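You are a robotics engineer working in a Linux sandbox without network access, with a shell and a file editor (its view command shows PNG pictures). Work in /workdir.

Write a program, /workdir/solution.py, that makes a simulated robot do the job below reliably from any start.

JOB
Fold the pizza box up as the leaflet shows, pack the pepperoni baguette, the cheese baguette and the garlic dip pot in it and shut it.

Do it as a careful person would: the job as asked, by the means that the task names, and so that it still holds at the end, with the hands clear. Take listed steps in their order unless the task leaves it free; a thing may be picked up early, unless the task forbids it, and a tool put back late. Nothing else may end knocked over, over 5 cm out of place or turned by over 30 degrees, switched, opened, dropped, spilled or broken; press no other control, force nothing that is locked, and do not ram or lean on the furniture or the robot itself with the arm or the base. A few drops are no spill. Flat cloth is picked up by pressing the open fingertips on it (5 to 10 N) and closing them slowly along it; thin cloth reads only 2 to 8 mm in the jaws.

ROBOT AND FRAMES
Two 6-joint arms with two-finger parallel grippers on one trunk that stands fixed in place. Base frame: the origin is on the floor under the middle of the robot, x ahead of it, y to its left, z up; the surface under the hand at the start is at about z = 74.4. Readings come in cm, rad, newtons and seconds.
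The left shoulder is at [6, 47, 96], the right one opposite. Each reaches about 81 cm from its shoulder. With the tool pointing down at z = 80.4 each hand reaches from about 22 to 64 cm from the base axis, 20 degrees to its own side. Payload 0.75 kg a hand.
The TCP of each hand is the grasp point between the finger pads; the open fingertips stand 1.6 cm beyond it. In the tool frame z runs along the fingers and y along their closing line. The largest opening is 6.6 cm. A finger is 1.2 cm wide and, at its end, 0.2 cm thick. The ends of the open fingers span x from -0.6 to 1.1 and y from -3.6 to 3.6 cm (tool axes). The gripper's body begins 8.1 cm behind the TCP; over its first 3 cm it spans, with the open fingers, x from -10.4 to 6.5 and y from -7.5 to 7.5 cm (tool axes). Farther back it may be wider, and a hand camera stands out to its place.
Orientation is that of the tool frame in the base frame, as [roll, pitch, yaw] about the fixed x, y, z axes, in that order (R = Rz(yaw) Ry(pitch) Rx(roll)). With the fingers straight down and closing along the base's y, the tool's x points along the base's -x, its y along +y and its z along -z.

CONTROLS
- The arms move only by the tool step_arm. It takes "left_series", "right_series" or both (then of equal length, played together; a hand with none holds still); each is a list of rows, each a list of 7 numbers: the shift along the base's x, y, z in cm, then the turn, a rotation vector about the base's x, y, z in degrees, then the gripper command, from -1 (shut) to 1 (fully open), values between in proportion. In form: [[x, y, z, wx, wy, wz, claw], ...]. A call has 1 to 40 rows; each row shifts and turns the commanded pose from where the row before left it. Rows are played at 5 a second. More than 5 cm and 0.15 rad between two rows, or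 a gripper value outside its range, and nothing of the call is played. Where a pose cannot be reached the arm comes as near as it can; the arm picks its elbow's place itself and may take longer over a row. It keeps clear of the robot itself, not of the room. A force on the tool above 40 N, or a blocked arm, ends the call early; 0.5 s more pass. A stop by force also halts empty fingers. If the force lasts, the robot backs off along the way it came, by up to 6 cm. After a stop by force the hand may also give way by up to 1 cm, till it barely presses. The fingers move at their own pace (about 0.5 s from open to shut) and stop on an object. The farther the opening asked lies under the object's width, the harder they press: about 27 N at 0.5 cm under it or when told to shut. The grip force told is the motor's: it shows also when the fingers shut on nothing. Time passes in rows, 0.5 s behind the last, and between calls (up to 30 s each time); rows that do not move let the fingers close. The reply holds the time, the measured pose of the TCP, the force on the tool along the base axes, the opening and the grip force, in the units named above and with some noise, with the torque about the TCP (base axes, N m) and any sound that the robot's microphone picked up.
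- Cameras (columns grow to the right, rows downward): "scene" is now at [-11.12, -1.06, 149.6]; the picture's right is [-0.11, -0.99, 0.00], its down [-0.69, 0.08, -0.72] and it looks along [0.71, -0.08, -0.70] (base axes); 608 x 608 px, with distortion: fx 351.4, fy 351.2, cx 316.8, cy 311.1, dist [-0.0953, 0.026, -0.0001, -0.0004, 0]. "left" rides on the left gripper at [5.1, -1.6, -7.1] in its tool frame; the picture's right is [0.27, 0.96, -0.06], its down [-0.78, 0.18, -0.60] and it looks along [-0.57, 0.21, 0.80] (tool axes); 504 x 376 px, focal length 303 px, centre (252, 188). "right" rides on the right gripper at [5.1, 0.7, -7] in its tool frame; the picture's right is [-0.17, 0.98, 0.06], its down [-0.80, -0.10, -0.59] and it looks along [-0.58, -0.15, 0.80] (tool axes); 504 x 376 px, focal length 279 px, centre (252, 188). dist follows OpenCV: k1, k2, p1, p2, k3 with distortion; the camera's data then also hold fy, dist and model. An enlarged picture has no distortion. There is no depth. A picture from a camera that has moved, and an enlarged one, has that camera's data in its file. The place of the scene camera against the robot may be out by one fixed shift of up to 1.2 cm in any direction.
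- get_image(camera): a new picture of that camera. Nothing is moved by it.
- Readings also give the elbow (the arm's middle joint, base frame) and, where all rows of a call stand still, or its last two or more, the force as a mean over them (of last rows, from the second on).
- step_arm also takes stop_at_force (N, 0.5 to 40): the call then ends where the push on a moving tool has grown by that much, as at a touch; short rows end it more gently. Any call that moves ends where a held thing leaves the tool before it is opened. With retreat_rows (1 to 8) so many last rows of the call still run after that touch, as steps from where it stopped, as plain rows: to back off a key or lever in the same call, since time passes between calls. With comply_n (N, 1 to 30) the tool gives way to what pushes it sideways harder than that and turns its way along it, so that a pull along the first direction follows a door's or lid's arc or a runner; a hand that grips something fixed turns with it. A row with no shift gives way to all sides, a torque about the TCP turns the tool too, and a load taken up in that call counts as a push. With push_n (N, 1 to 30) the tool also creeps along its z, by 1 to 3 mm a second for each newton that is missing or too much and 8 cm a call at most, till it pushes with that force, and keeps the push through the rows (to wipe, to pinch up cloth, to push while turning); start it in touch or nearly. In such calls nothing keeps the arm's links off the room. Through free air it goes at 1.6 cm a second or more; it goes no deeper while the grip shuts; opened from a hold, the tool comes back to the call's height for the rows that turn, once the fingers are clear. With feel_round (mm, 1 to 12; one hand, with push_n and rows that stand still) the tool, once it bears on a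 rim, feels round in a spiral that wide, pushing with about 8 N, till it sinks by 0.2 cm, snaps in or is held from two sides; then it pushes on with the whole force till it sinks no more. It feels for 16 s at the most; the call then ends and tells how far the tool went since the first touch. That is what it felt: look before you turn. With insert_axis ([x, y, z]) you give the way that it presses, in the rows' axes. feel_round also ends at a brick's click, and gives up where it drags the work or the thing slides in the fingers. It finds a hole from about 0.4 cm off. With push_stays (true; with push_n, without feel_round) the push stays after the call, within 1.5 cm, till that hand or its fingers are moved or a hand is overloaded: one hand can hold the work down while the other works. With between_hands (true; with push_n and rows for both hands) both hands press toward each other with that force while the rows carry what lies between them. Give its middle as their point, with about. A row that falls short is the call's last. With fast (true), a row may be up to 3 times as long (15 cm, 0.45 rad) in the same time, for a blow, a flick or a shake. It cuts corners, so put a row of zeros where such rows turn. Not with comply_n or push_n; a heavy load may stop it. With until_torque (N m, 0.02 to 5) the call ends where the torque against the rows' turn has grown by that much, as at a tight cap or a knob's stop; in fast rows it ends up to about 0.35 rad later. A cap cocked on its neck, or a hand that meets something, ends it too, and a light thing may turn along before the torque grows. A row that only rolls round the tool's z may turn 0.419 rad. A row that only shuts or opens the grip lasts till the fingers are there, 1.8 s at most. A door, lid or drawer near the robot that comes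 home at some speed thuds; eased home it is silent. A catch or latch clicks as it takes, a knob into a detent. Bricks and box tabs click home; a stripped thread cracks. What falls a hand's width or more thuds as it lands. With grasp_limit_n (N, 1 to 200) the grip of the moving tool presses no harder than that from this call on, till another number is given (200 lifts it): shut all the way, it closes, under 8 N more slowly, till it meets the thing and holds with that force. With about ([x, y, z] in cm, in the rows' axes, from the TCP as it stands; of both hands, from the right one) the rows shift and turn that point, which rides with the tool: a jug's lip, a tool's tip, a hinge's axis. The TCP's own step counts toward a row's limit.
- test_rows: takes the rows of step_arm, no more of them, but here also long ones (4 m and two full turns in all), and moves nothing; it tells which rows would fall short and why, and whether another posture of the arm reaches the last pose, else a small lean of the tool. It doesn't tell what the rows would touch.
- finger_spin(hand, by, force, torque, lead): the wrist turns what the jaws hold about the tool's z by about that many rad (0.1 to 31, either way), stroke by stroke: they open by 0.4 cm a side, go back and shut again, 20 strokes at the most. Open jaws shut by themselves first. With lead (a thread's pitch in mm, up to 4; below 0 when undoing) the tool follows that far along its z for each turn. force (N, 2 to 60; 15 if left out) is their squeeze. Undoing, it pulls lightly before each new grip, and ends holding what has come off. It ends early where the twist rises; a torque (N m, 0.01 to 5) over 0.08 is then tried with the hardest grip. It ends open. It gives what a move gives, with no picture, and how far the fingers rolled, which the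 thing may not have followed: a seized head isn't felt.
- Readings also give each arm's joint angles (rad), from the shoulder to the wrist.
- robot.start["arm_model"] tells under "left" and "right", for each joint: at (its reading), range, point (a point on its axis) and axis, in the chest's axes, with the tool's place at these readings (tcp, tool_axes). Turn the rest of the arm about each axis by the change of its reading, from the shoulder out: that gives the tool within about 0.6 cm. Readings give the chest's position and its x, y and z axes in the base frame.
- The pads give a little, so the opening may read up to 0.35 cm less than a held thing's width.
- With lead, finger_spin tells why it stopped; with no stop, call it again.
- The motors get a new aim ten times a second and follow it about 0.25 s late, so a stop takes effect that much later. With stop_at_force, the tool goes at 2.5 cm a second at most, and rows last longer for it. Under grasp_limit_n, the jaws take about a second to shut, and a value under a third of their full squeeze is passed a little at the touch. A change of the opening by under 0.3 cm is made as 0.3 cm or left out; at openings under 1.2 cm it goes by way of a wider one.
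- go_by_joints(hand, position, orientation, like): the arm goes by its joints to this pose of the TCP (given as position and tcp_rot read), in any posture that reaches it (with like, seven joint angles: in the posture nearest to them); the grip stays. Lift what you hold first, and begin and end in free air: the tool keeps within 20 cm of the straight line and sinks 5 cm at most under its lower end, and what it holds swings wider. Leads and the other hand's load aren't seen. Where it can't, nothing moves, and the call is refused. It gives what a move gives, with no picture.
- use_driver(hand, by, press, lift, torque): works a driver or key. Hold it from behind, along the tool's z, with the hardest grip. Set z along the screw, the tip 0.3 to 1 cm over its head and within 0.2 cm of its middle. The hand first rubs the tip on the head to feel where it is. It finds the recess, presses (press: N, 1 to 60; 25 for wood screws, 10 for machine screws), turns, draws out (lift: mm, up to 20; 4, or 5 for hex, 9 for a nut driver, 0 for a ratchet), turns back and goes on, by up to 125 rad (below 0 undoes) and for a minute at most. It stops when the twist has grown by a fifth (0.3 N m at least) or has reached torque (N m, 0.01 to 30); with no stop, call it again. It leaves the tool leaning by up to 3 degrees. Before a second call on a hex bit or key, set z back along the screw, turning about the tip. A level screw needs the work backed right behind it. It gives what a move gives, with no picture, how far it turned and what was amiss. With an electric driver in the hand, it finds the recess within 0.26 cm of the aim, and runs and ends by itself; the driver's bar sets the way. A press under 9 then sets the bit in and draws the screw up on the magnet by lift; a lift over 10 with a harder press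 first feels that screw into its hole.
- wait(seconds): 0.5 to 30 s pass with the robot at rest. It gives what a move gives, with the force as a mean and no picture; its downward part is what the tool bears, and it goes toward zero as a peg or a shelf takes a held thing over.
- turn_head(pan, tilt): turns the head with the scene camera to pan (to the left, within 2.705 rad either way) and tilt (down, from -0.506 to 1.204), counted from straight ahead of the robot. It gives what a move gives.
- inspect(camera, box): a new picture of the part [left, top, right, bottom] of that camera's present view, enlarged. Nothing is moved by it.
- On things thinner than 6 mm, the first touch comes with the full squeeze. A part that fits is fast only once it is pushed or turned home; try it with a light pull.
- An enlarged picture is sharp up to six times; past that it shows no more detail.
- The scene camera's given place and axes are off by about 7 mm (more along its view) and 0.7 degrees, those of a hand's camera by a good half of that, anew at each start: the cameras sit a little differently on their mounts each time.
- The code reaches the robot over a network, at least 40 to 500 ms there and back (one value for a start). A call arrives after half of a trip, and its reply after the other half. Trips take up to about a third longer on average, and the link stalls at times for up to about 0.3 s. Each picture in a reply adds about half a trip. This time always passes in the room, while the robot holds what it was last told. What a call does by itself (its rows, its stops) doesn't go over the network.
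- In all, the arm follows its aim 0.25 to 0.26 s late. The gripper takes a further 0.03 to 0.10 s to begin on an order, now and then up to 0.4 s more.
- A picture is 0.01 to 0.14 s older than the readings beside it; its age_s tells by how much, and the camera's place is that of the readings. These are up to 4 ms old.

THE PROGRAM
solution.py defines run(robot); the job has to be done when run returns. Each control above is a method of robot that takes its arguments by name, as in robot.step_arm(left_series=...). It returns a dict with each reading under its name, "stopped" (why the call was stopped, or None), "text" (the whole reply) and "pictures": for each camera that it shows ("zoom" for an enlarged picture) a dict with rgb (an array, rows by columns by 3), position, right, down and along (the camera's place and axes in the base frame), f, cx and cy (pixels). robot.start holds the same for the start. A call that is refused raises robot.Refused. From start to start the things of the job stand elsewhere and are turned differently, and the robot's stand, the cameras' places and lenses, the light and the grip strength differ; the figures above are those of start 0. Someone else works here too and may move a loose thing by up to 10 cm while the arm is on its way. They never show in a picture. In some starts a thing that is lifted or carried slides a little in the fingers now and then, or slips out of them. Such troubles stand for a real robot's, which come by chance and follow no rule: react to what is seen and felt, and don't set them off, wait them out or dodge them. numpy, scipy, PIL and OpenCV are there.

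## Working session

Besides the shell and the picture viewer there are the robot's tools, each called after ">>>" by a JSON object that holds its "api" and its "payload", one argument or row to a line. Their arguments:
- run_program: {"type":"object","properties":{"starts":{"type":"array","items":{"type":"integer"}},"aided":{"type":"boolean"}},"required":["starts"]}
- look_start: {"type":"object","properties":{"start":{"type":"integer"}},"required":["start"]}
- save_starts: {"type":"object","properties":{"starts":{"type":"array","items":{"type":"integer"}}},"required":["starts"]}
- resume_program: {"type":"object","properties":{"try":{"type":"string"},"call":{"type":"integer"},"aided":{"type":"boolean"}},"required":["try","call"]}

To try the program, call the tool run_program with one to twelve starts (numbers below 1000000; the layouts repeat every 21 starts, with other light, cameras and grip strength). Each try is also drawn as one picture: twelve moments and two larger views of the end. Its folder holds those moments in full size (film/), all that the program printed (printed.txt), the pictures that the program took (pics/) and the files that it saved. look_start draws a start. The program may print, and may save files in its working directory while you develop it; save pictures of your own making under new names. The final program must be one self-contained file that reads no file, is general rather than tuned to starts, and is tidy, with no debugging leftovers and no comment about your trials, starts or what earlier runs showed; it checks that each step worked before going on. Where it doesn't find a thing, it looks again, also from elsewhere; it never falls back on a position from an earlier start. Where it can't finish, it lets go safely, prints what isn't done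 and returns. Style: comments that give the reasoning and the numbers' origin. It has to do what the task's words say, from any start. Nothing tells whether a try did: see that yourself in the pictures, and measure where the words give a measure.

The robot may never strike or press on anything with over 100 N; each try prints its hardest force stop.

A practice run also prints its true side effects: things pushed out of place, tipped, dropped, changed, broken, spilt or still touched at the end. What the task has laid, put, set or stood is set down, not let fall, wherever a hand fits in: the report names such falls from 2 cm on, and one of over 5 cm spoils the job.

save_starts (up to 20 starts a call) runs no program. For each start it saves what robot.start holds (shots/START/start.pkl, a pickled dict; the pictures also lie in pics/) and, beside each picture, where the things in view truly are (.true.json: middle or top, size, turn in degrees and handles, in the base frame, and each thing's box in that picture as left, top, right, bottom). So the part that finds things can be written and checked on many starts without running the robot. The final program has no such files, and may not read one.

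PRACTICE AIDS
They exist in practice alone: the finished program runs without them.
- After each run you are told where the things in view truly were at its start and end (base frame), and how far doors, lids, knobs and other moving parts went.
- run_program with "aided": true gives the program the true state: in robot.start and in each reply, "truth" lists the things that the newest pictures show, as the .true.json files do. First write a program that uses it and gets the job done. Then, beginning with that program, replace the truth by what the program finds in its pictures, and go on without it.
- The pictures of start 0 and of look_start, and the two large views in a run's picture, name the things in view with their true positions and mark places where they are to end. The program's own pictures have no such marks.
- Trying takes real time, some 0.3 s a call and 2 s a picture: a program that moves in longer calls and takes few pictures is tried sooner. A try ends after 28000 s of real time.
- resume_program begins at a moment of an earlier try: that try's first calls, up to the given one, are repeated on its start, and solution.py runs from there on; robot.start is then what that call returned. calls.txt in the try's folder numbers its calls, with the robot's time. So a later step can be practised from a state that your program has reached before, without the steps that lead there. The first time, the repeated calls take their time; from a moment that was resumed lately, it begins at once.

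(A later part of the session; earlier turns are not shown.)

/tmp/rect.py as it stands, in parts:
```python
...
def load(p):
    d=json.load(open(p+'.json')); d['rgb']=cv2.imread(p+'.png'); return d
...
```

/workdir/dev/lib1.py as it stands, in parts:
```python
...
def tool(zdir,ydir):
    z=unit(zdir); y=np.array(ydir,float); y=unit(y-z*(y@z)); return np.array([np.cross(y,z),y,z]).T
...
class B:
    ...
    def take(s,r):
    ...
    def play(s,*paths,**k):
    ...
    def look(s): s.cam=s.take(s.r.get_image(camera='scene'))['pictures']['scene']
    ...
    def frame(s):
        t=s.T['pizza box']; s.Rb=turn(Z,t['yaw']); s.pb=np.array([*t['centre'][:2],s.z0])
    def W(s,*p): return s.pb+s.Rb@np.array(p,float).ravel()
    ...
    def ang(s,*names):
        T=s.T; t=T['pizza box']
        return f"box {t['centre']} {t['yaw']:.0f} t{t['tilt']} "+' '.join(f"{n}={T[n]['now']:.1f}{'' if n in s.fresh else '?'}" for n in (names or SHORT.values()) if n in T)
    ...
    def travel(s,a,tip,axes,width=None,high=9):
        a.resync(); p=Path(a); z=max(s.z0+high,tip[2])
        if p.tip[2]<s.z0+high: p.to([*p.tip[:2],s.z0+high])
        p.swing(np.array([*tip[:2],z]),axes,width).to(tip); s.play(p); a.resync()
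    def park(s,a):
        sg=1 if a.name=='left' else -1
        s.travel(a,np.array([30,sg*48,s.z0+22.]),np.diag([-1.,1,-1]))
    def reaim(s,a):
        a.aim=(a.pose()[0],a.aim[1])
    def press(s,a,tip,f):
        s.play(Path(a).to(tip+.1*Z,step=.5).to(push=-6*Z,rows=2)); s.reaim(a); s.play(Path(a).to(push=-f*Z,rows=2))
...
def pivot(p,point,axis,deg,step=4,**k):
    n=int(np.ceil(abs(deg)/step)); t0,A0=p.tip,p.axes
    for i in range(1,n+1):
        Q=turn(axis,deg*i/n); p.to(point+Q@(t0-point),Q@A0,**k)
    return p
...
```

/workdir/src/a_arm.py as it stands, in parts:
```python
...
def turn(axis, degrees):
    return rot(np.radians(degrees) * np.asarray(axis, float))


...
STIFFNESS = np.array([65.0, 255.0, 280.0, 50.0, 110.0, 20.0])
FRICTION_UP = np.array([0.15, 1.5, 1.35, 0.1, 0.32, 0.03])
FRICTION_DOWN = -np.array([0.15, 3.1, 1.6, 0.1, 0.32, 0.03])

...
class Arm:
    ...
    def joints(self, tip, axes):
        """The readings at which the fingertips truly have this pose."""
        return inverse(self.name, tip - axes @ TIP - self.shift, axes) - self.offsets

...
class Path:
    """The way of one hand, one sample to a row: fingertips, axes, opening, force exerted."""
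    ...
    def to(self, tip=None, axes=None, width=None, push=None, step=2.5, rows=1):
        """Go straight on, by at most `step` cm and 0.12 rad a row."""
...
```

>>> {"api": "resume_program", "payload": {
  "try": "runs/021_start0",
  "call": 39,
  "aided": true
}}

```text
start 0: the program ran to its end; ended at 261 s after 33 calls; force stops 0; side effects: pizza box lid is still touched; picture: runs/022_start0/film.png
truly, at the start (base frame, cm): pizza box middle [41.9, -10.1, 74.5], turned -8.0 degrees; pepperoni baguette middle [44.8, -55.5, 75.6], turned -104.0 degrees; pizza box inside top [41.9, -10.0, 74.7], turned -8.0 degrees; cheese baguette middle [33.3, -50.2, 75.6], turned -112.0 degrees; garlic dip pot middle [41.2, 39.2, 75.5], turned -126.0 degrees; pizza box left back ear middle [31.2, 4.5, 74.5], turned to 0.0 degrees (shut 90.0, open 0.0); pizza box left side middle [29.4, -8.4, 74.5], turned to 0.0 degrees (shut 90.0, open 0.0); pizza box back wall middle [43.6, 2.8, 74.5], turned to -0.0 degrees (shut 90.0, open 0.0); pizza box left lid wing middle [33.9, 17.1, 74.5], turned to 0.0 degrees (shut 90.0, open 0.0); pizza box inner wall middle [39.3, -28.5, 74.5], turned to 0.0 degrees (shut 90.0, open 0.0); pizza box wall top middle [39.7, -25.8, 74.5], turned to 0.0 degrees (shut 90.0, open 0.0); baking tray middle [40.0, -52.2, 74.9], turned 73.0 degrees; pizza box front wall middle [40.1, -23.1, 74.5], turned to -0.0 degrees (shut 90.0, open 0.0); pizza box lid middle [45.3, 15.2, 74.5], turned to 0.0 degrees (shut 90.0, open 0.0); pizza box left front ear middle [27.6, -21.6, 74.5], turned to -0.0 degrees (shut 90.0, open 0.0); pizza box right back ear middle [56.0, 1.1, 74.5], turned to 0.0 degrees (shut 90.0, open 0.0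)
truly, at the end (base frame, cm): pizza box middle [40.7, -9.8, 74.5], turned -10.0 degrees; pepperoni baguette middle [44.8, -55.5, 75.6], turned -104.0 degrees; pizza box inside top [40.7, -9.6, 74.7], turned -10.0 degrees; cheese baguette middle [33.3, -50.2, 75.6], turned -112.0 degrees; garlic dip pot middle [41.2, 39.2, 75.5], turned -126.0 degrees; pizza box lid middle [45.2, 15.4, 74.5], turned to 0.0 degrees (shut 90.0, open 0.0); pizza box right front ear middle [51.0, -23.4, 77.2], turned to 65.3 degrees (shut 90.0, open 0.0); pizza box back wall middle [43.0, 3.1, 74.5], turned to -0.0 degrees (shut 90.0, open 0.0); pizza box right lid wing middle [56.7, 13.7, 74.5], turned to 0.1 degrees (shut 90.0, open 0.0); pizza box right back ear middle [55.3, 0.8, 74.6], turned to 0.9 degrees (shut 90.0, open 0.0); pizza box right side middle [53.0, -12.0, 74.5], turned to 0.0 degrees (shut 90.0, open 0.0); pizza box left lid wing middle [33.8, 17.8, 74.5], turned to 0.1 degrees (shut 90.0, open 0.0); pizza box front wall middle [38.3, -22.6, 74.5], turned to 0.0 degrees (shut 90.0, open 0.0); pizza box lid flap middle [47.4, 27.4, 74.5], turned to 0.0 degrees (shut 90.0, open 0.0); pizza box wall top middle [37.8, -25.3, 74.5], turned to -0.0 degrees (shut 90.0, open 0.0); pizza box left back ear middle [30.6, 5.3, 74.6], turned to 1.0 degrees (shut 90.0, open 0.0)
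truly, parts that move: pizza box left back ear turns from 90 (shut) to 0 (open) degrees: 0 at the start, 0 to 1 on the way, 1 at the end; pizza box left side turns from 90 (shut) to 0 (open) degrees: 0 at the start, 0 to 0 on the way, -0 at the end; pizza box back wall turns from 90 (shut) to 0 (open) degrees: -0 at the start, -0.1 to 1 on the way, -0 at the end; pizza box left lid wing turns from 90 (shut) to 0 (open) degrees: 0 at the start, 0 to 0.1 on the way, 0.1 at the end; pizza box inner wall turns from 90 (shut) to 0 (open) degrees: 0 at the start, 0 to 0 on the way, -0 at the end; pizza box wall top turns from 90 (shut) to 0 (open) degrees: 0 at the start, 0 to 0 on the way, -0 at the end; pizza box front wall turns from 90 (shut) to 0 (open) degrees: -0 at the start, -0 to 0.1 on the way, 0 at the end; pizza box lid turns from 90 (shut) to 0 (open) degrees: 0 at the start, 0 to 0.8 on the way, 0 at the end
under 5.01 0.3 box [41.9, -9.4, 74.5] -7 t0 feR=19.5 sR=0.0
pinch 0.19 26.8 box [41.9, -9.5, 74.6] -7 t0 feR=44.5 sR=0.2
60 0.19 27.1 box [41.9, -9.5, 74.5] -7 t0 feR=59.7 sR=0.1
  free 3.54 0.0 box [41.9, -9.5, 74.5] -7 t0 feR=29.0 sR=0.1
  10s 3.54 0.0 box [41.9, -9.5, 74.5] -7 t0 feR=28.2 sR=0.1
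75 0.19 27.1 box [41.9, -9.5, 74.5] -7 t0 feR=74.4 sR=-0.0
  free 3.47 0.1 box [41.9, -9.5, 74.5] -7 t0 feR=35.3 sR=-0.0
  10s 3.47 0.1 box [41.9, -9.5, 74.5] -7 t0 feR=35.3 sR=-0.0
90 0.19 26.9 box [41.9, -9.5, 74.6] -7 t0 feR=88.7 sR=0.0
  free 3.5 0.0 box [41.9, -9.5, 74.5] -7 t0 feR=43.0 sR=-0.0
  10s 3.5 0.0 box [41.9, -9.5, 74.5] -7 t0 feR=43.2 sR=0.0
105 0.19 27.2 box [42.0, -9.5, 74.6] -7 t0 feR=104.0 sR=0.2
held 0.19 27.2 box [42.0, -9.5, 74.6] -7 t0 feR=104.0 sR=0.2
  free 3.5 0.0 box [42.0, -9.5, 74.5] -7 t0 feR=60.8 sR=-0.0
  10s 3.5 0.0 box [42.0, -9.5, 74.5] -7 t0 feR=60.8 sR=0.0
  ! right hand out of reach, approached as far as the arm can row 9 (row 9: joint 2 at its end (1 is at the shoulder); short by 0.4 cm and 0.052 rad)
STOP right hand out of reach, approached as far as the arm can
120 0.19 27.1 box [41.8, -9.5, 74.9] -8 t1 feR=111.3 sR=1.2
  free 3.49 0.3 box [41.8, -9.6, 74.5] -8 t0 feR=78.3 sR=0.0
  10s 3.49 0.3 box [41.8, -9.6, 74.5] -8 t0 feR=78.3 sR=0.0
  ! right hand out of reach, approached as far as the arm can row 8 (row 8: joint 2 at its end (1 is at the shoulder); short by 0.4 cm and 0.052 rad)
STOP right hand out of reach, approached as far as the arm can
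135 0.21 26.9 box [40.6, -9.8, 74.9] -10 t2 feR=119.1 sR=2.5
  free 3.47 0.1 box [40.7, -9.8, 74.5] -10 t0 feR=97.4 sR=-0.0
  10s 3.49 0.1 box [40.7, -9.8, 74.5] -10 t0 feR=97.4 sR=-0.0
30s 3.47 0.1 box [40.7, -9.8, 74.5] -10 t0 feR=65.3 sR=0.0
```

```bash
cd /workdir
cat > dev/e16.py <<'E'
def run(robot):
    b=B(robot,0,74.38); b.frame(); L,R=b.L,b.R; ex=b.Rb[:,0]
    b.travel(L,b.W(0,9,2),b.Rb@turn(X,-35)@tool(-Z,X),width=5); b.press(L,b.W(0,9,.5),14)
    def at(a,r=4.5):
        A=b.Rb@turn(X,np.interp(a,[30,120],[45,15]))@tool(-Z,Y); a=np.radians(a)
        return b.W(12.6,-10.33-r*np.cos(a),.25+r*np.sin(a))+A[:,1]*3.3,A
    p,A=at(0,7); b.travel(R,p+2*Z,A,width=6.6)
    b.play(Path(R).to(p,step=.5).to(*at(0,5),step=.5))
    now=lambda:b.T['feR']['now']
    for a,hold,after in ((60,0,0),(60,0,0),(60,0,0),(60,5,0),(60,30,30),(60,60,0),(90,0,0),(90,30,30),(120,0,0),(120,30,30),(135,0,0),(150,0,0),(170,0,30)):
        p=Path(R)
        for x in np.linspace(0,a,a//10+1): p.to(*at(x))
        b.play(p); m=now()
        for i in range(0,hold,30): b.take(robot.wait(seconds=min(30,hold)))
        p=Path(R)
        for x in np.linspace(a,0,a//10+1): p.to(*at(x))
        b.play(p); f=now()
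        if after: b.take(robot.wait(seconds=after))
        print(a,hold,'max',m,'free',f,'later',now())
E
cat src/a_arm.py dev/lib1.py dev/e16.py > solution.py
```

```text
(no output)
```

>>> {"api": "resume_program", "payload": {
  "try": "runs/021_start0",
  "call": 39,
  "aided": true
}}

```text
start 0: the program ran to its end; ended at 461 s after 41 calls; force stops 0; side effects: pizza box is still touched; pizza box right front ear is still touched; picture: runs/023_start0/film.png
truly, at the start (base frame, cm): pizza box middle [41.9, -10.1, 74.5], turned -8.0 degrees; pepperoni baguette middle [44.8, -55.5, 75.6], turned -104.0 degrees; pizza box inside top [41.9, -10.0, 74.7], turned -8.0 degrees; cheese baguette middle [33.3, -50.2, 75.6], turned -112.0 degrees; garlic dip pot middle [41.2, 39.2, 75.5], turned -126.0 degrees; pizza box left back ear middle [31.2, 4.5, 74.5], turned to 0.0 degrees (shut 90.0, open 0.0); pizza box left side middle [29.4, -8.4, 74.5], turned to 0.0 degrees (shut 90.0, open 0.0); pizza box back wall middle [43.6, 2.8, 74.5], turned to -0.0 degrees (shut 90.0, open 0.0); pizza box left lid wing middle [33.9, 17.1, 74.5], turned to 0.0 degrees (shut 90.0, open 0.0); pizza box inner wall middle [39.3, -28.5, 74.5], turned to 0.0 degrees (shut 90.0, open 0.0); pizza box wall top middle [39.7, -25.8, 74.5], turned to 0.0 degrees (shut 90.0, open 0.0); baking tray middle [40.0, -52.2, 74.9], turned 73.0 degrees; pizza box front wall middle [40.1, -23.1, 74.5], turned to -0.0 degrees (shut 90.0, open 0.0); pizza box lid middle [45.3, 15.2, 74.5], turned to 0.0 degrees (shut 90.0, open 0.0); pizza box left front ear middle [27.6, -21.6, 74.5], turned to -0.0 degrees (shut 90.0, open 0.0); pizza box right back ear middle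 [56.0, 1.1, 74.5], turned to 0.0 degrees (shut 90.0, open 0.0)
truly, at the end (base frame, cm): pizza box middle [42.1, -9.5, 74.5], turned -7.0 degrees; pepperoni baguette middle [44.8, -55.5, 75.6], turned -104.0 degrees; pizza box inside top [42.1, -9.3, 74.7], turned -7.0 degrees; cheese baguette middle [33.3, -50.2, 75.6], turned -112.0 degrees; garlic dip pot middle [41.2, 39.2, 75.5], turned -126.0 degrees; pizza box right front ear middle [53.2, -21.5, 77.5], turned to 85.0 degrees (shut 90.0, open 0.0); pizza box back wall middle [43.6, 3.5, 74.5], turned to 0.0 degrees (shut 90.0, open 0.0); pizza box right back ear middle [56.1, 1.9, 74.5], turned to 0.0 degrees (shut 90.0, open 0.0); pizza box left back ear middle [31.2, 4.9, 74.5], turned to 0.0 degrees (shut 90.0, open 0.0); pizza box front wall middle [40.5, -22.5, 74.5], turned to -0.0 degrees (shut 90.0, open 0.0); pizza box wall top middle [40.1, -25.2, 74.5], turned to -0.0 degrees (shut 90.0, open 0.0); pizza box right side middle [54.5, -11.0, 74.5], turned to 0.0 degrees (shut 90.0, open 0.0); pizza box inner wall middle [39.8, -27.9, 74.5], turned to 0.0 degrees (shut 90.0, open 0.0); pizza box lid middle [45.2, 15.9, 74.5], turned to -0.0 degrees (shut 90.0, open 0.0); pizza box left side middle [29.6, -8.0, 74.5], turned to 0.0 degrees (shut 90.0, open 0.0); pizza box right lid wing middle [56.7, 14.9, 74.5], turned to 0.0 degrees (shut 90.0, open 0.0)
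truly, parts that move: pizza box left back ear turns from 90 (shut) to 0 (open) degrees: 0 at the start, 0 to 0 on the way, 0 at the end; pizza box left side turns from 90 (shut) to 0 (open) degrees: 0 at the start, 0 to 0 on the way, 0 at the end; pizza box back wall turns from 90 (shut) to 0 (open) degrees: -0 at the start, -0 to -0 on the way, 0 at the end; pizza box left lid wing turns from 90 (shut) to 0 (open) degrees: 0 at the start, 0 to 0 on the way, 0 at the end; pizza box inner wall turns from 90 (shut) to 0 (open) degrees: 0 at the start, 0 to 0 on the way, 0 at the end; pizza box wall top turns from 90 (shut) to 0 (open) degrees: 0 at the start, 0 to 0 on the way, -0 at the end; pizza box front wall turns from 90 (shut) to 0 (open) degrees: -0 at the start, -0 to -0 on the way, -0 at the end; pizza box lid turns from 90 (shut) to 0 (open) degrees: 0 at the start, 0 to 0 on the way, -0 at the end
60 0 max 58.1 free 27.4 later 27.4
60 0 max 58.1 free 29.1 later 29.1
60 0 max 58.6 free 29.8 later 29.8
60 5 max 59.4 free 32.2 later 32.2
60 30 max 59.8 free 33.8 later 33.8
60 60 max 59.3 free 33.9 later 33.9
90 0 max 93.0 free 46.7 later 46.7
90 30 max 94.4 free 54.5 later 54.5
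120 0 max 122.9 free 63.4 later 63.4
120 30 max 122.4 free 70.9 later 70.9
135 0 max 135.8 free 75.2 later 75.2
150 0 max 149.0 free 81.5 later 81.5
170 0 max 167.0 free 85.2 later 85.0
```

```bash
cd /workdir
python3 - <<'E'
import pickle,numpy as np
np.set_printoptions(precision=2,suppress=True,linewidth=200)
L=pickle.load(open('runs/023_start0/jl.pkl','rb'))
for n,c,q,t,bad,r in L[-26:]:
    print(n[0],((c-q)*1000).round(1),t,r['right_contact_force'])
E
```

```text
r [  5.5 -50.8   0.4  -7.5  -3.6  11.7] [ 0.36 -3.6  -1.62 -0.11  0.22 -0.09] [1.2, -0.4, -7.3]
r [ -6.1 -15.3   2.6   5.2  -4.9   0.6] [-0.16  2.1  -0.28  0.12 -0.26  0.06] [-6.5, -1.0, 5.0]
r [  5.2 -45.5  -8.2 -11.1   1.3  17.1] [ 0.63 -3.65 -1.4  -0.1  -0.31 -0.06] [2.7, -0.5, -7.4]
r [ -6.2 -12.4  -2.5   4.1  -2.5   4.8] [-0.07  2.29 -0.21  0.1  -0.3   0.05] [-6.5, -1.2, 5.4]
r [  6.  -48.   -4.5 -12.2  -4.4  18.6] [ 0.78 -3.81 -1.31 -0.05 -0.26  0.  ] [3.7, -0.5, -7.7]
r [ -3.4 -13.9   0.3  -5.4  -7.1  11.7] [ 0.33  2.06  0.18  0.13 -0.32  0.08] [-3.8, -1.5, 4.7]
r [  6.4 -43.4 -10.  -16.1   0.7  21.7] [ 0.43 -3.53 -1.69 -0.07 -0.03 -0.08] [0.7, -0.7, -7.2]
r [ -3.7 -13.3  -0.9  -7.   -5.5  17.4] [-0.37  1.7   0.32  0.08 -0.3   0.05] [-2.5, 0.3, 3.8]
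r [  5.4 -44.2  -4.6  -8.6  -1.8  16. ] [ 0.66 -3.66 -2.03 -0.07  0.12 -0.03] [-0.6, -1.6, -7.5]
r [ -5.3 -11.9   0.2   4.   -5.1   5.5] [ 0.3   2.23 -0.09  0.11 -0.31  0.04] [-5.6, -1.8, 5.2]
r [  5.7 -43.2  -8.2  -9.6  -2.2  17.9] [ 0.24 -3.62 -1.25 -0.11 -0.28 -0.06] [3.2, 0.5, -7.3]
r [ -4.9 -12.6   2.8   6.8  -8.2   0.7] [-0.    2.2  -0.03  0.14 -0.29  0.07] [-5.4, -1.1, 5.1]
r [ 10.  -15.2  -6.2 -13.7  -0.3  20.6] [ 0.66  1.81 -1.58 -0.07  0.3  -0.08] [-14.1, -7.4, 2.3]
r [ -3.  -12.4   2.2  -4.4  -7.2  12.7] [-0.19  1.9   0.69  0.14 -0.29  0.06] [-1.0, 0.2, 4.1]
r [  7.4 -14.7  -1.6  -9.9  -5.8  15.7] [ 0.3   1.66 -1.57 -0.05  0.24 -0.03] [-13.9, -6.6, 2.0]
r [ -2.6 -12.6  -1.   -3.4  -5.9  10.4] [-0.18  2.22 -0.11  0.12 -0.32  0.07] [-5.9, -0.8, 5.2]
r [  5.9 -13.9  -3.9  -8.3   1.4  15.3] [ 0.22  2.02 -1.24 -0.07  0.27 -0.02] [-15.4, -8.9, 2.3]
r [ -3.1 -11.8   3.5  -0.8  -7.1   6.2] [ 0.04  2.51  0.96  0.1  -0.3   0.04] [-1.0, -0.3, 5.4]
r [  7.4 -15.3  -1.   -8.7  -1.1  16.3] [-0.05  2.01 -1.2  -0.06  0.22 -0.01] [-15.4, -8.3, 2.3]
r [-4.2 -9.8  2.4  6.6 -6.8  0.3] [ 0.14  2.25 -0.02  0.09 -0.34  0.03] [-5.4, -1.4, 5.2]
r [  6.7 -12.4  -5.3  -9.4   2.2  19.9] [-0.67  1.47 -1.41 -0.08  0.28 -0.05] [-15.9, -7.6, 1.5]
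r [ -4.6 -13.1   3.3   6.1  -7.1  -0.2] [-0.12  2.15 -0.28  0.13 -0.28  0.09] [-6.6, -1.1, 5.1]
r [  8.6 -16.2   4.1  -9.3 -10.4  13.3] [ 0.53  1.63 -1.38 -0.1   0.28 -0.03] [-15.8, -10.2, 2.0]
r [ -3.4 -14.5   5.7   6.4 -11.2  -0.7] [ 0.51  1.95 -0.46  0.11 -0.29  0.03] [-6.8, -2.5, 4.7]
r [  8.2 -16.4   5.   -6.  -15.3  17. ] [ 0.05  2.28 -0.66  0.11 -0.32  0.01] [-13.6, -8.1, 3.7]
r [ -3.7 -14.4  10.    8.9 -12.7  -6.2] [-0.04  2.19  0.08  0.1  -0.29  0.06] [-4.8, -0.9, 5.0]
```

```bash
cd /workdir && sed -i 's/FRICTION_UP = np.array(\[0.15,/FRICTION_UP = np.array([0.25,/; s/FRICTION_DOWN = -np.array(\[0.15,/FRICTION_DOWN = -np.array([0.25,/' src/a_arm.py && cat > dev/e17.py <<'E'
def run(robot):
    b=B(robot,0,74.38); b.frame(); L,R=b.L,b.R; ex,ey=b.Rb.T[:2]
    b.travel(L,b.W(0,9,2),b.Rb@turn(X,-40)@tool(-Z,X),width=5); b.press(L,b.W(0,9,.5),16)
    def pose(a,d): # tool along a panel at angle a, tips d from the crease
        A=b.Rb@turn(X,90-a)@tool(-Z,Y); return b.W(12.6,-10.33,.15)-A[:,2]*d,A
    def rep(t): print(t,'e0 %.1f'%(1000*(b.log[-1][1]-R.q)[0]),(b.Rb.T@R.force).round(0),b.Rb.T@b.last['right_ft_torque'],b.ang('feR','sR'))
    A=pose(45,0)[1]; at=lambda y,z:b.W(12.6,y,z)+A[:,1]*2.5
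    b.travel(R,at(-17.5,2),A,width=5)
    b.play(Path(R).to(at(-17.5,.25),step=.5).to(at(-15.2,.25),step=.5).to(at(-14.3,1.2),step=.5))
    b.play(Path(R).to(*pose(60,3),width=1.5,rows=5).to(*pose(75,1.2),rows=4).to(width=0,rows=3)); rep('pinch')
    for d in (10,10,15,15): b.play(pivot(Path(R),b.W(10.17,0,.15),ey,-d)); rep(d)
    b.play(Path(R).to(width=4,rows=2).to(R.aim[0]-R.aim[1][:,2]*3+5*Z)); rep('free'); b.frame()
    def at(a,r=3.8):
        A=b.Rb@turn(Y,np.interp(a,[30,120],[22,0]))@turn(X,25)@tool(-Z,-X); a=np.radians(a)
        return b.W(10.17+r*np.cos(a),-7,.4+r*np.sin(a))+A[:,1]*3.3,A
    p,A=at(0,6); b.travel(R,p+2*Z,A,width=6.6)
    b.play(Path(R).to(p,step=.5).to(*at(0,4.5),step=.5)); rep('under')
    for a in (10,20,30,45,60,75,90,105,120,135,150,135,120,105,90,75,60):
        b.play(Path(R).to(*at(a),step=.6)); rep(a)
E
cat src/a_arm.py dev/lib1.py dev/e17.py > solution.py
```

```text
(no output)
```

>>> {"api": "resume_program", "payload": {
  "try": "runs/021_start0",
  "call": 39,
  "aided": true
}}

```text
start 0: the program ran to its end; ended at 151 s after 31 calls; force stops 0; side effects: pizza box is still touched; picture: runs/024_start0/film.png
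truly, at the start (base frame, cm): pizza box middle [41.9, -10.1, 74.5], turned -8.0 degrees; pepperoni baguette middle [44.8, -55.5, 75.6], turned -104.0 degrees; pizza box inside top [41.9, -10.0, 74.7], turned -8.0 degrees; cheese baguette middle [33.3, -50.2, 75.6], turned -112.0 degrees; garlic dip pot middle [41.2, 39.2, 75.5], turned -126.0 degrees; pizza box left back ear middle [31.2, 4.5, 74.5], turned to 0.0 degrees (shut 90.0, open 0.0); pizza box left side middle [29.4, -8.4, 74.5], turned to 0.0 degrees (shut 90.0, open 0.0); pizza box back wall middle [43.6, 2.8, 74.5], turned to -0.0 degrees (shut 90.0, open 0.0); pizza box left lid wing middle [33.9, 17.1, 74.5], turned to 0.0 degrees (shut 90.0, open 0.0); pizza box inner wall middle [39.3, -28.5, 74.5], turned to 0.0 degrees (shut 90.0, open 0.0); pizza box wall top middle [39.7, -25.8, 74.5], turned to 0.0 degrees (shut 90.0, open 0.0); baking tray middle [40.0, -52.2, 74.9], turned 73.0 degrees; pizza box front wall middle [40.1, -23.1, 74.5], turned to -0.0 degrees (shut 90.0, open 0.0); pizza box lid middle [45.3, 15.2, 74.5], turned to 0.0 degrees (shut 90.0, open 0.0); pizza box left front ear middle [27.6, -21.6, 74.5], turned to -0.0 degrees (shut 90.0, open 0.0); pizza box right back ear middle [56.0, 1.1, 74.5], turned to 0.0 degrees (shut 90.0, open 0.0)
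truly, at the end (base frame, cm): pizza box middle [39.4, -10.1, 74.5], turned -18.0 degrees; pepperoni baguette middle [44.8, -55.5, 75.6], turned -104.0 degrees; pizza box inside top [39.5, -9.9, 74.7], turned -18.0 degrees; cheese baguette middle [33.3, -50.2, 75.6], turned -112.0 degrees; garlic dip pot middle [41.2, 39.2, 75.5], turned -126.0 degrees; pizza box back wall middle [43.4, 2.4, 74.5], turned to 0.0 degrees (shut 90.0, open 0.0); pizza box right side middle [51.2, -13.8, 75.6], turned to 25.7 degrees (shut 90.0, open 0.0); pizza box right front ear middle [46.6, -25.5, 77.3], turned to 40.2 degrees (shut 90.0, open 0.0); pizza box right back ear middle [55.1, -1.4, 75.6], turned to 1.4 degrees (shut 90.0, open 0.0); pizza box left back ear middle [31.4, 6.1, 74.6], turned to 1.0 degrees (shut 90.0, open 0.0); pizza box lid middle [47.2, 14.3, 74.5], turned to -0.0 degrees (shut 90.0, open 0.0); pizza box front wall middle [35.5, -22.5, 74.5], turned to 0.2 degrees (shut 90.0, open 0.0); pizza box left side middle [27.5, -6.2, 74.5], turned to 0.0 degrees (shut 90.0, open 0.0); pizza box wall top middle [34.6, -25.1, 74.6], turned to -0.1 degrees (shut 90.0, open 0.0); pizza box right lid wing middle [58.4, 11.1, 74.5], turned to 0.0 degrees (shut 90.0, open 0.0); pizza box inner wall middle [33.8, -27.7, 74.6], turned to -0.0 degrees (shut 90.0, open 0.0)
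truly, parts that move: pizza box left back ear turns from 90 (shut) to 0 (open) degrees: 0 at the start, 0 to 5.6 on the way, 1 at the end; pizza box left side turns from 90 (shut) to 0 (open) degrees: 0 at the start, 0 to 0 on the way, 0 at the end; pizza box back wall turns from 90 (shut) to 0 (open) degrees: -0 at the start, -0 to 6 on the way, 0 at the end; pizza box left lid wing turns from 90 (shut) to 0 (open) degrees: 0 at the start, 0 to 0 on the way, 0 at the end; pizza box inner wall turns from 90 (shut) to 0 (open) degrees: 0 at the start, -0.1 to 0 on the way, -0 at the end; pizza box wall top turns from 90 (shut) to 0 (open) degrees: 0 at the start, -0.2 to 0 on the way, -0.1 at the end; pizza box front wall turns from 90 (shut) to 0 (open) degrees: -0 at the start, -0 to 0.2 on the way, 0.2 at the end; pizza box lid turns from 90 (shut) to 0 (open) degrees: 0 at the start, 0 to 0.1 on the way, -0 at the end
pinch e0 9.0 [-11.  -9.   4.] [ 0.18 -0.11 -0.11] box [42.0, -9.4, 74.5] -7 t0 feR=75.3 sR=0.1
10 e0 13.6 [11.  6. -2.] [-0.02  0.48 -0.02] box [42.0, -9.4, 74.5] -7 t0 feR=74.8 sR=7.0
10 e0 14.5 [13.  8. -6.] [-0.05  0.45 -0.1 ] box [42.0, -9.5, 74.5] -7 t0 feR=74.7 sR=14.6
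15 e0 22.2 [10.  5. -8.] [-0.13  0.16 -0.4 ] box [41.9, -9.5, 74.5] -8 t0 feR=74.4 sR=24.8
15 e0 21.1 [ 6. -1.  4.] [ 0.14  0.36 -0.19] box [41.9, -9.5, 74.5] -8 t0 feR=75.0 sR=37.3
free e0 2.6 [ 6.  7. -8.] [-0.06 -0.27 -0.14] box [41.9, -9.5, 74.5] -8 t0 feR=40.7 sR=15.6
under e0 7.8 [ 1. -1. -2.] [ 0.11 -0.18 -0.17] box [41.9, -9.5, 74.5] -8 t0 feR=40.7 sR=15.6
10 e0 7.4 [22. 12. -8.] [-0.06  0.22  0.14] box [41.7, -9.6, 74.5] -8 t0 feR=40.6 sR=16.9
20 e0 9.2 [22. 11. -9.] [0.06 0.07 0.07] box [41.6, -9.7, 74.5] -9 t0 feR=40.6 sR=21.6
30 e0 10.5 [ 20.  10. -10.] [ 0.08 -0.01 -0.01] box [41.5, -9.7, 74.7] -9 t1 feR=40.6 sR=24.7
45 e0 18.6 [ 21.  10. -10.] [0.02 0.23 0.05] box [41.3, -9.8, 75.2] -10 t3 feR=40.6 sR=26.9
60 e0 25.9 [20. 10. -9.] [ 0.02  0.27 -0.03] box [41.0, -9.9, 75.4] -12 t5 feR=40.6 sR=29.2
75 e0 34.9 [20.  6. -9.] [ 0.05  0.31 -0.04] box [40.6, -10.0, 75.6] -13 t6 feR=40.6 sR=31.7
90 e0 47.5 [19.  5. -9.] [-0.09  0.3  -0.04] box [40.2, -10.1, 75.6] -14 t6 feR=40.6 sR=33.3
105 e0 58.3 [19.  3. -8.] [-0.16  0.17  0.  ] box [39.9, -10.1, 75.6] -16 t6 feR=40.6 sR=34.5
120 e0 66.7 [19.  2. -8.] [-0.13  0.13 -0.11] box [39.6, -10.1, 75.4] -17 t5 feR=40.6 sR=37.4
135 e0 70.1 [18.  1. -6.] [-0.09  0.14 -0.13] box [39.5, -10.1, 74.7] -17 t1 feR=40.6 sR=46.8
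150 e0 72.4 [15. -2.  3.] [-0.11  0.06 -0.05] box [39.5, -10.1, 74.5] -18 t0 feR=40.6 sR=49.3
135 e0 55.9 [ 8. -3. -8.] [ 0.16 -0.2  -0.36] box [39.4, -10.1, 74.5] -18 t0 feR=40.6 sR=52.1
120 e0 38.9 [-5. -9.  1.] [ 0.14 -0.17 -0.33] box [39.4, -10.1, 75.0] -18 t3 feR=40.6 sR=51.3
105 e0 19.6 [-9. -9.  0.] [ 0.11 -0.15 -0.26] box [39.4, -10.0, 75.4] -18 t4 feR=40.6 sR=48.6
90 e0 11.1 [-10.  -7.   4.] [ 0.05 -0.23 -0.08] box [39.4, -10.1, 74.6] -18 t0 feR=40.3 sR=33.7
75 e0 -0.2 [-11.  -7.   3.] [ 0.12 -0.24 -0.1 ] box [39.4, -10.1, 74.5] -18 t0 feR=40.2 sR=25.7
60 e0 -1.4 [-12.  -7.   2.] [ 0.01 -0.27 -0.11] box [39.4, -10.1, 74.5] -18 t0 feR=40.2 sR=25.7
```

```bash
cd /workdir
cat >> dev/lib1.py <<'E'
PAN={'sL':((-10.17,-3),(-1,0),4.8),'sR':((10.17,-6),(1,0),4.8),'wL':((-9.7,27),(-1,0),4.0),'wR':((9.7,30),(1,0),4.0),'flap':((0,35.74),(0,1),4.0)}
def edge_lift(b,R,n,g=16,f=18,top=36,verbose=True):
    b.frame(); c,o,Lw=PAN[n]; c=b.W(*c,0); o=b.Rb@[*o,0]; ax=np.cross(o,Z)
    cand=[tool(-Z,s*o) for s in (1,-1)]; A=min(cand,key=lambda A:abs(R.joints(c,A)[5])); sg=np.sign(A[:,1]@o)
    def tq(): return b.last[R.name+'_ft_torque']@ax
    def rep(t):
        p,A=R.pose(); T=b.T[n]; q=turn(ax,-T['now'])@(p+sg*A[:,1]*R.opening/2-T['pivot']); i=p-sg*A[:,1]*R.opening/2-T['pivot']
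        if verbose: print(n,t,'in %.2f %.2f out %.2f %.2f'%(i@o,i[2],q@o,q[2]),'F %.0f %.0f %.0f'%(R.force@o,R.force@ax,R.force[2]),'%.1f'%tq(),R.opening,b.last[R.name+'_gripper_force'],T['now'])
    A=turn(ax,-6)@A; at=lambda d,z:c+d*o+z*Z-sg*A[:,1]*3.3
    b.travel(R,at(Lw+.6,2),A,high=7,width=6.6)
    b.play(Path(R).to(at(Lw+.6,.1),step=.5).to(push=-4*Z,rows=2)); b.reaim(R)
    b.play(Path(R).to(push=-f*Z,rows=2)); t0=None
    for i in range(12):
        b.play(pivot(Path(R),R.aim[0]+sg*R.aim[1][:,1]*3.3,ax,.7))
        if t0 is None: t0=tq()
        if abs(tq()-t0)>.6: break
    b.play(Path(R).to(width=0).to(rows=3),grasp_limit_n=g); rep('grip'); b.reaim(R)
    P=R.aim[0]-sg*R.aim[1][:,1]*R.opening/2
    for d in (8,8,10,top-26):
        w=R.opening
        b.play(pivot(Path(R),P,ax,d,step=2.5,push=-f*Z+2*o)); rep(d)
        if R.opening<Lw-.8: break
    b.play(pivot(Path(R),P,ax,-12,step=4))
    b.play(Path(R).to(width=6.6,rows=1),grasp_limit_n=200); b.reaim(R)
    b.play(Path(R).to(push=0*Z,rows=2).to(R.aim[0]-R.aim[1][:,2]*3,step=1)); print(n,'rest',b.T[n]['now'])
E
cat > dev/e18.py <<'E'
def run(robot):
    b=B(robot,0,74.38); b.frame(); L,R=b.L,b.R
    b.park(L); b.park(R); b.look()
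    edge_lift(b,R,'sL',16); edge_lift(b,R,'sR',20); b.park(R)
    edge_lift(b,L,'wL',14); edge_lift(b,L,'wR',18); edge_lift(b,L,'flap',24)
    b.park(L); b.look()
E
cat src/a_arm.py dev/lib1.py dev/e18.py > solution.py
```

```text
(no output)
```

>>> {"api": "run_program", "payload": {
  "starts": [0],
  "aided": true
}}

```text
start 0: the program ran to its end; ended at 172 s after 85 calls; force stops 0; side effects: none; picture: runs/025_start0/film.png
truly, at the start (base frame, cm): pizza box middle [41.9, -10.1, 74.5], turned -8.0 degrees; pepperoni baguette middle [44.8, -55.5, 75.6], turned -104.0 degrees; pizza box inside top [41.9, -10.0, 74.7], turned -8.0 degrees; cheese baguette middle [33.3, -50.2, 75.6], turned -112.0 degrees; garlic dip pot middle [41.2, 39.2, 75.5], turned -126.0 degrees; pizza box left back ear middle [31.2, 4.5, 74.5], turned to 0.0 degrees (shut 90.0, open 0.0); pizza box left side middle [29.4, -8.4, 74.5], turned to 0.0 degrees (shut 90.0, open 0.0); pizza box back wall middle [43.6, 2.8, 74.5], turned to -0.0 degrees (shut 90.0, open 0.0); pizza box left lid wing middle [33.9, 17.1, 74.5], turned to 0.0 degrees (shut 90.0, open 0.0); pizza box inner wall middle [39.3, -28.5, 74.5], turned to 0.0 degrees (shut 90.0, open 0.0); pizza box wall top middle [39.7, -25.8, 74.5], turned to 0.0 degrees (shut 90.0, open 0.0); baking tray middle [40.0, -52.2, 74.9], turned 73.0 degrees; pizza box front wall middle [40.1, -23.1, 74.5], turned to -0.0 degrees (shut 90.0, open 0.0); pizza box lid middle [45.3, 15.2, 74.5], turned to 0.0 degrees (shut 90.0, open 0.0); pizza box left front ear middle [27.6, -21.6, 74.5], turned to -0.0 degrees (shut 90.0, open 0.0); pizza box right back ear middle [56.0, 1.1, 74.5], turned to 0.0 degrees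 (shut 90.0, open 0.0)
truly, at the end (base frame, cm): pizza box middle [41.6, -10.1, 74.5], turned -8.0 degrees; pepperoni baguette middle [44.8, -55.5, 75.6], turned -104.0 degrees; pizza box inside top [41.7, -10.0, 74.7], turned -8.0 degrees; cheese baguette middle [33.3, -50.2, 75.6], turned -112.0 degrees; garlic dip pot middle [41.2, 39.2, 75.5], turned -126.0 degrees; baking tray middle [40.0, -52.2, 74.9], turned 73.0 degrees; pizza box inner wall middle [39.0, -28.5, 74.5], turned to -0.0 degrees (shut 90.0, open 0.0); pizza box wall top middle [39.4, -25.8, 74.5], turned to -0.0 degrees (shut 90.0, open 0.0); pizza box lid flap middle [47.0, 27.2, 74.5], turned to 0.1 degrees (shut 90.0, open 0.0); pizza box front wall middle [39.8, -23.1, 74.5], turned to 0.0 degrees (shut 90.0, open 0.0); pizza box left front ear middle [27.3, -21.5, 74.5], turned to 0.0 degrees (shut 90.0, open 0.0); pizza box left lid wing middle [33.8, 17.2, 74.5], turned to 0.2 degrees (shut 90.0, open 0.0); pizza box right front ear middle [52.2, -25.0, 74.6], turned to 0.1 degrees (shut 90.0, open 0.0); pizza box lid middle [45.3, 15.2, 74.5], turned to -0.0 degrees (shut 90.0, open 0.0)
truly, parts that move: pizza box left back ear turns from 90 (shut) to 0 (open) degrees: 0 at the start, 0 to 0 on the way, 0 at the end; pizza box left side turns from 90 (shut) to 0 (open) degrees: 0 at the start, 0 to 9.3 on the way, 0.1 at the end; pizza box back wall turns from 90 (shut) to 0 (open) degrees: -0 at the start, -0.1 to -0 on the way, 0 at the end; pizza box left lid wing turns from 90 (shut) to 0 (open) degrees: 0 at the start, 0 to 0.2 on the way, 0.2 at the end; pizza box inner wall turns from 90 (shut) to 0 (open) degrees: 0 at the start, 0 to 0 on the way, -0 at the end; pizza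 box wall top turns from 90 (shut) to 0 (open) degrees: 0 at the start, 0 to 0 on the way, -0 at the end; pizza box front wall turns from 90 (shut) to 0 (open) degrees: -0 at the start, -0 to 0.2 on the way, 0 at the end; pizza box lid turns from 90 (shut) to 0 (open) degrees: 0 at the start, 0 to 0 on the way, -0 at the end
sL grip in -1.13 0.10 out 4.60 -0.16 F 3 -11 25 -0.7 5.74 15.7 0.1
sL 8 in -1.09 0.15 out 4.64 -0.08 F 6 -11 25 -1.1 5.71 16.0 9.3
sL 8 in -0.74 0.16 out 0.76 0.52 F -3 1 16 -0.1 1.54 0.8 0.0
sL rest 0.0
sR grip in 0.18 0.21 out 4.72 -0.01 F 10 -7 16 -0.6 4.54 18.3 0.8
sR 8 in 0.17 0.22 out 4.73 -0.01 F 6 -7 18 -0.8 4.54 18.4 8.1
sR 8 in 0.31 0.17 out 1.75 0.50 F -2 -0 12 -0.1 1.47 0.1 0.0
sR rest 0.1
wL grip in -2.24 0.17 out 4.12 -0.10 F 5 2 25 -0.7 6.37 13.3 0.2
wL 8 in -2.21 0.19 out 2.34 0.61 F 0 2 18 -0.5 4.56 2.4 0.2
wL 8 in -1.59 0.23 out -1.57 0.24 F 3 4 11 -0.4 0.02 1.0 0.2
wL rest 0.2
  ! left hand out of reach, approached as far as the arm can row 2 (row 2: joint 2 at its end (1 is at the shoulder); short by 0.6 cm and 0.0 rad)
STOP left hand out of reach, approached as far as the arm can
wR grip in -0.98 0.27 out -0.98 0.27 F 2 1 0 -0.1 0.0 10.7 0.0
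wR 8 in -0.94 0.22 out -0.94 0.22 F 9 4 15 -0.4 0.0 10.8 0.0
wR rest 0.1
flap grip in -1.58 0.18 out 3.83 -0.05 F 3 -9 25 -0.9 5.42 22.4 0.6
flap 8 in -0.60 0.21 out 3.86 -0.00 F 5 -13 24 -0.8 4.42 14.8 10.1
flap 8 in 0.16 0.30 out 3.89 0.13 F 6 -13 24 -0.8 3.65 23.8 15.8
flap 10 in 0.30 0.31 out 0.30 0.31 F 3 -7 11 -0.3 0.0 0.1 0.0
flap rest 0.1
```

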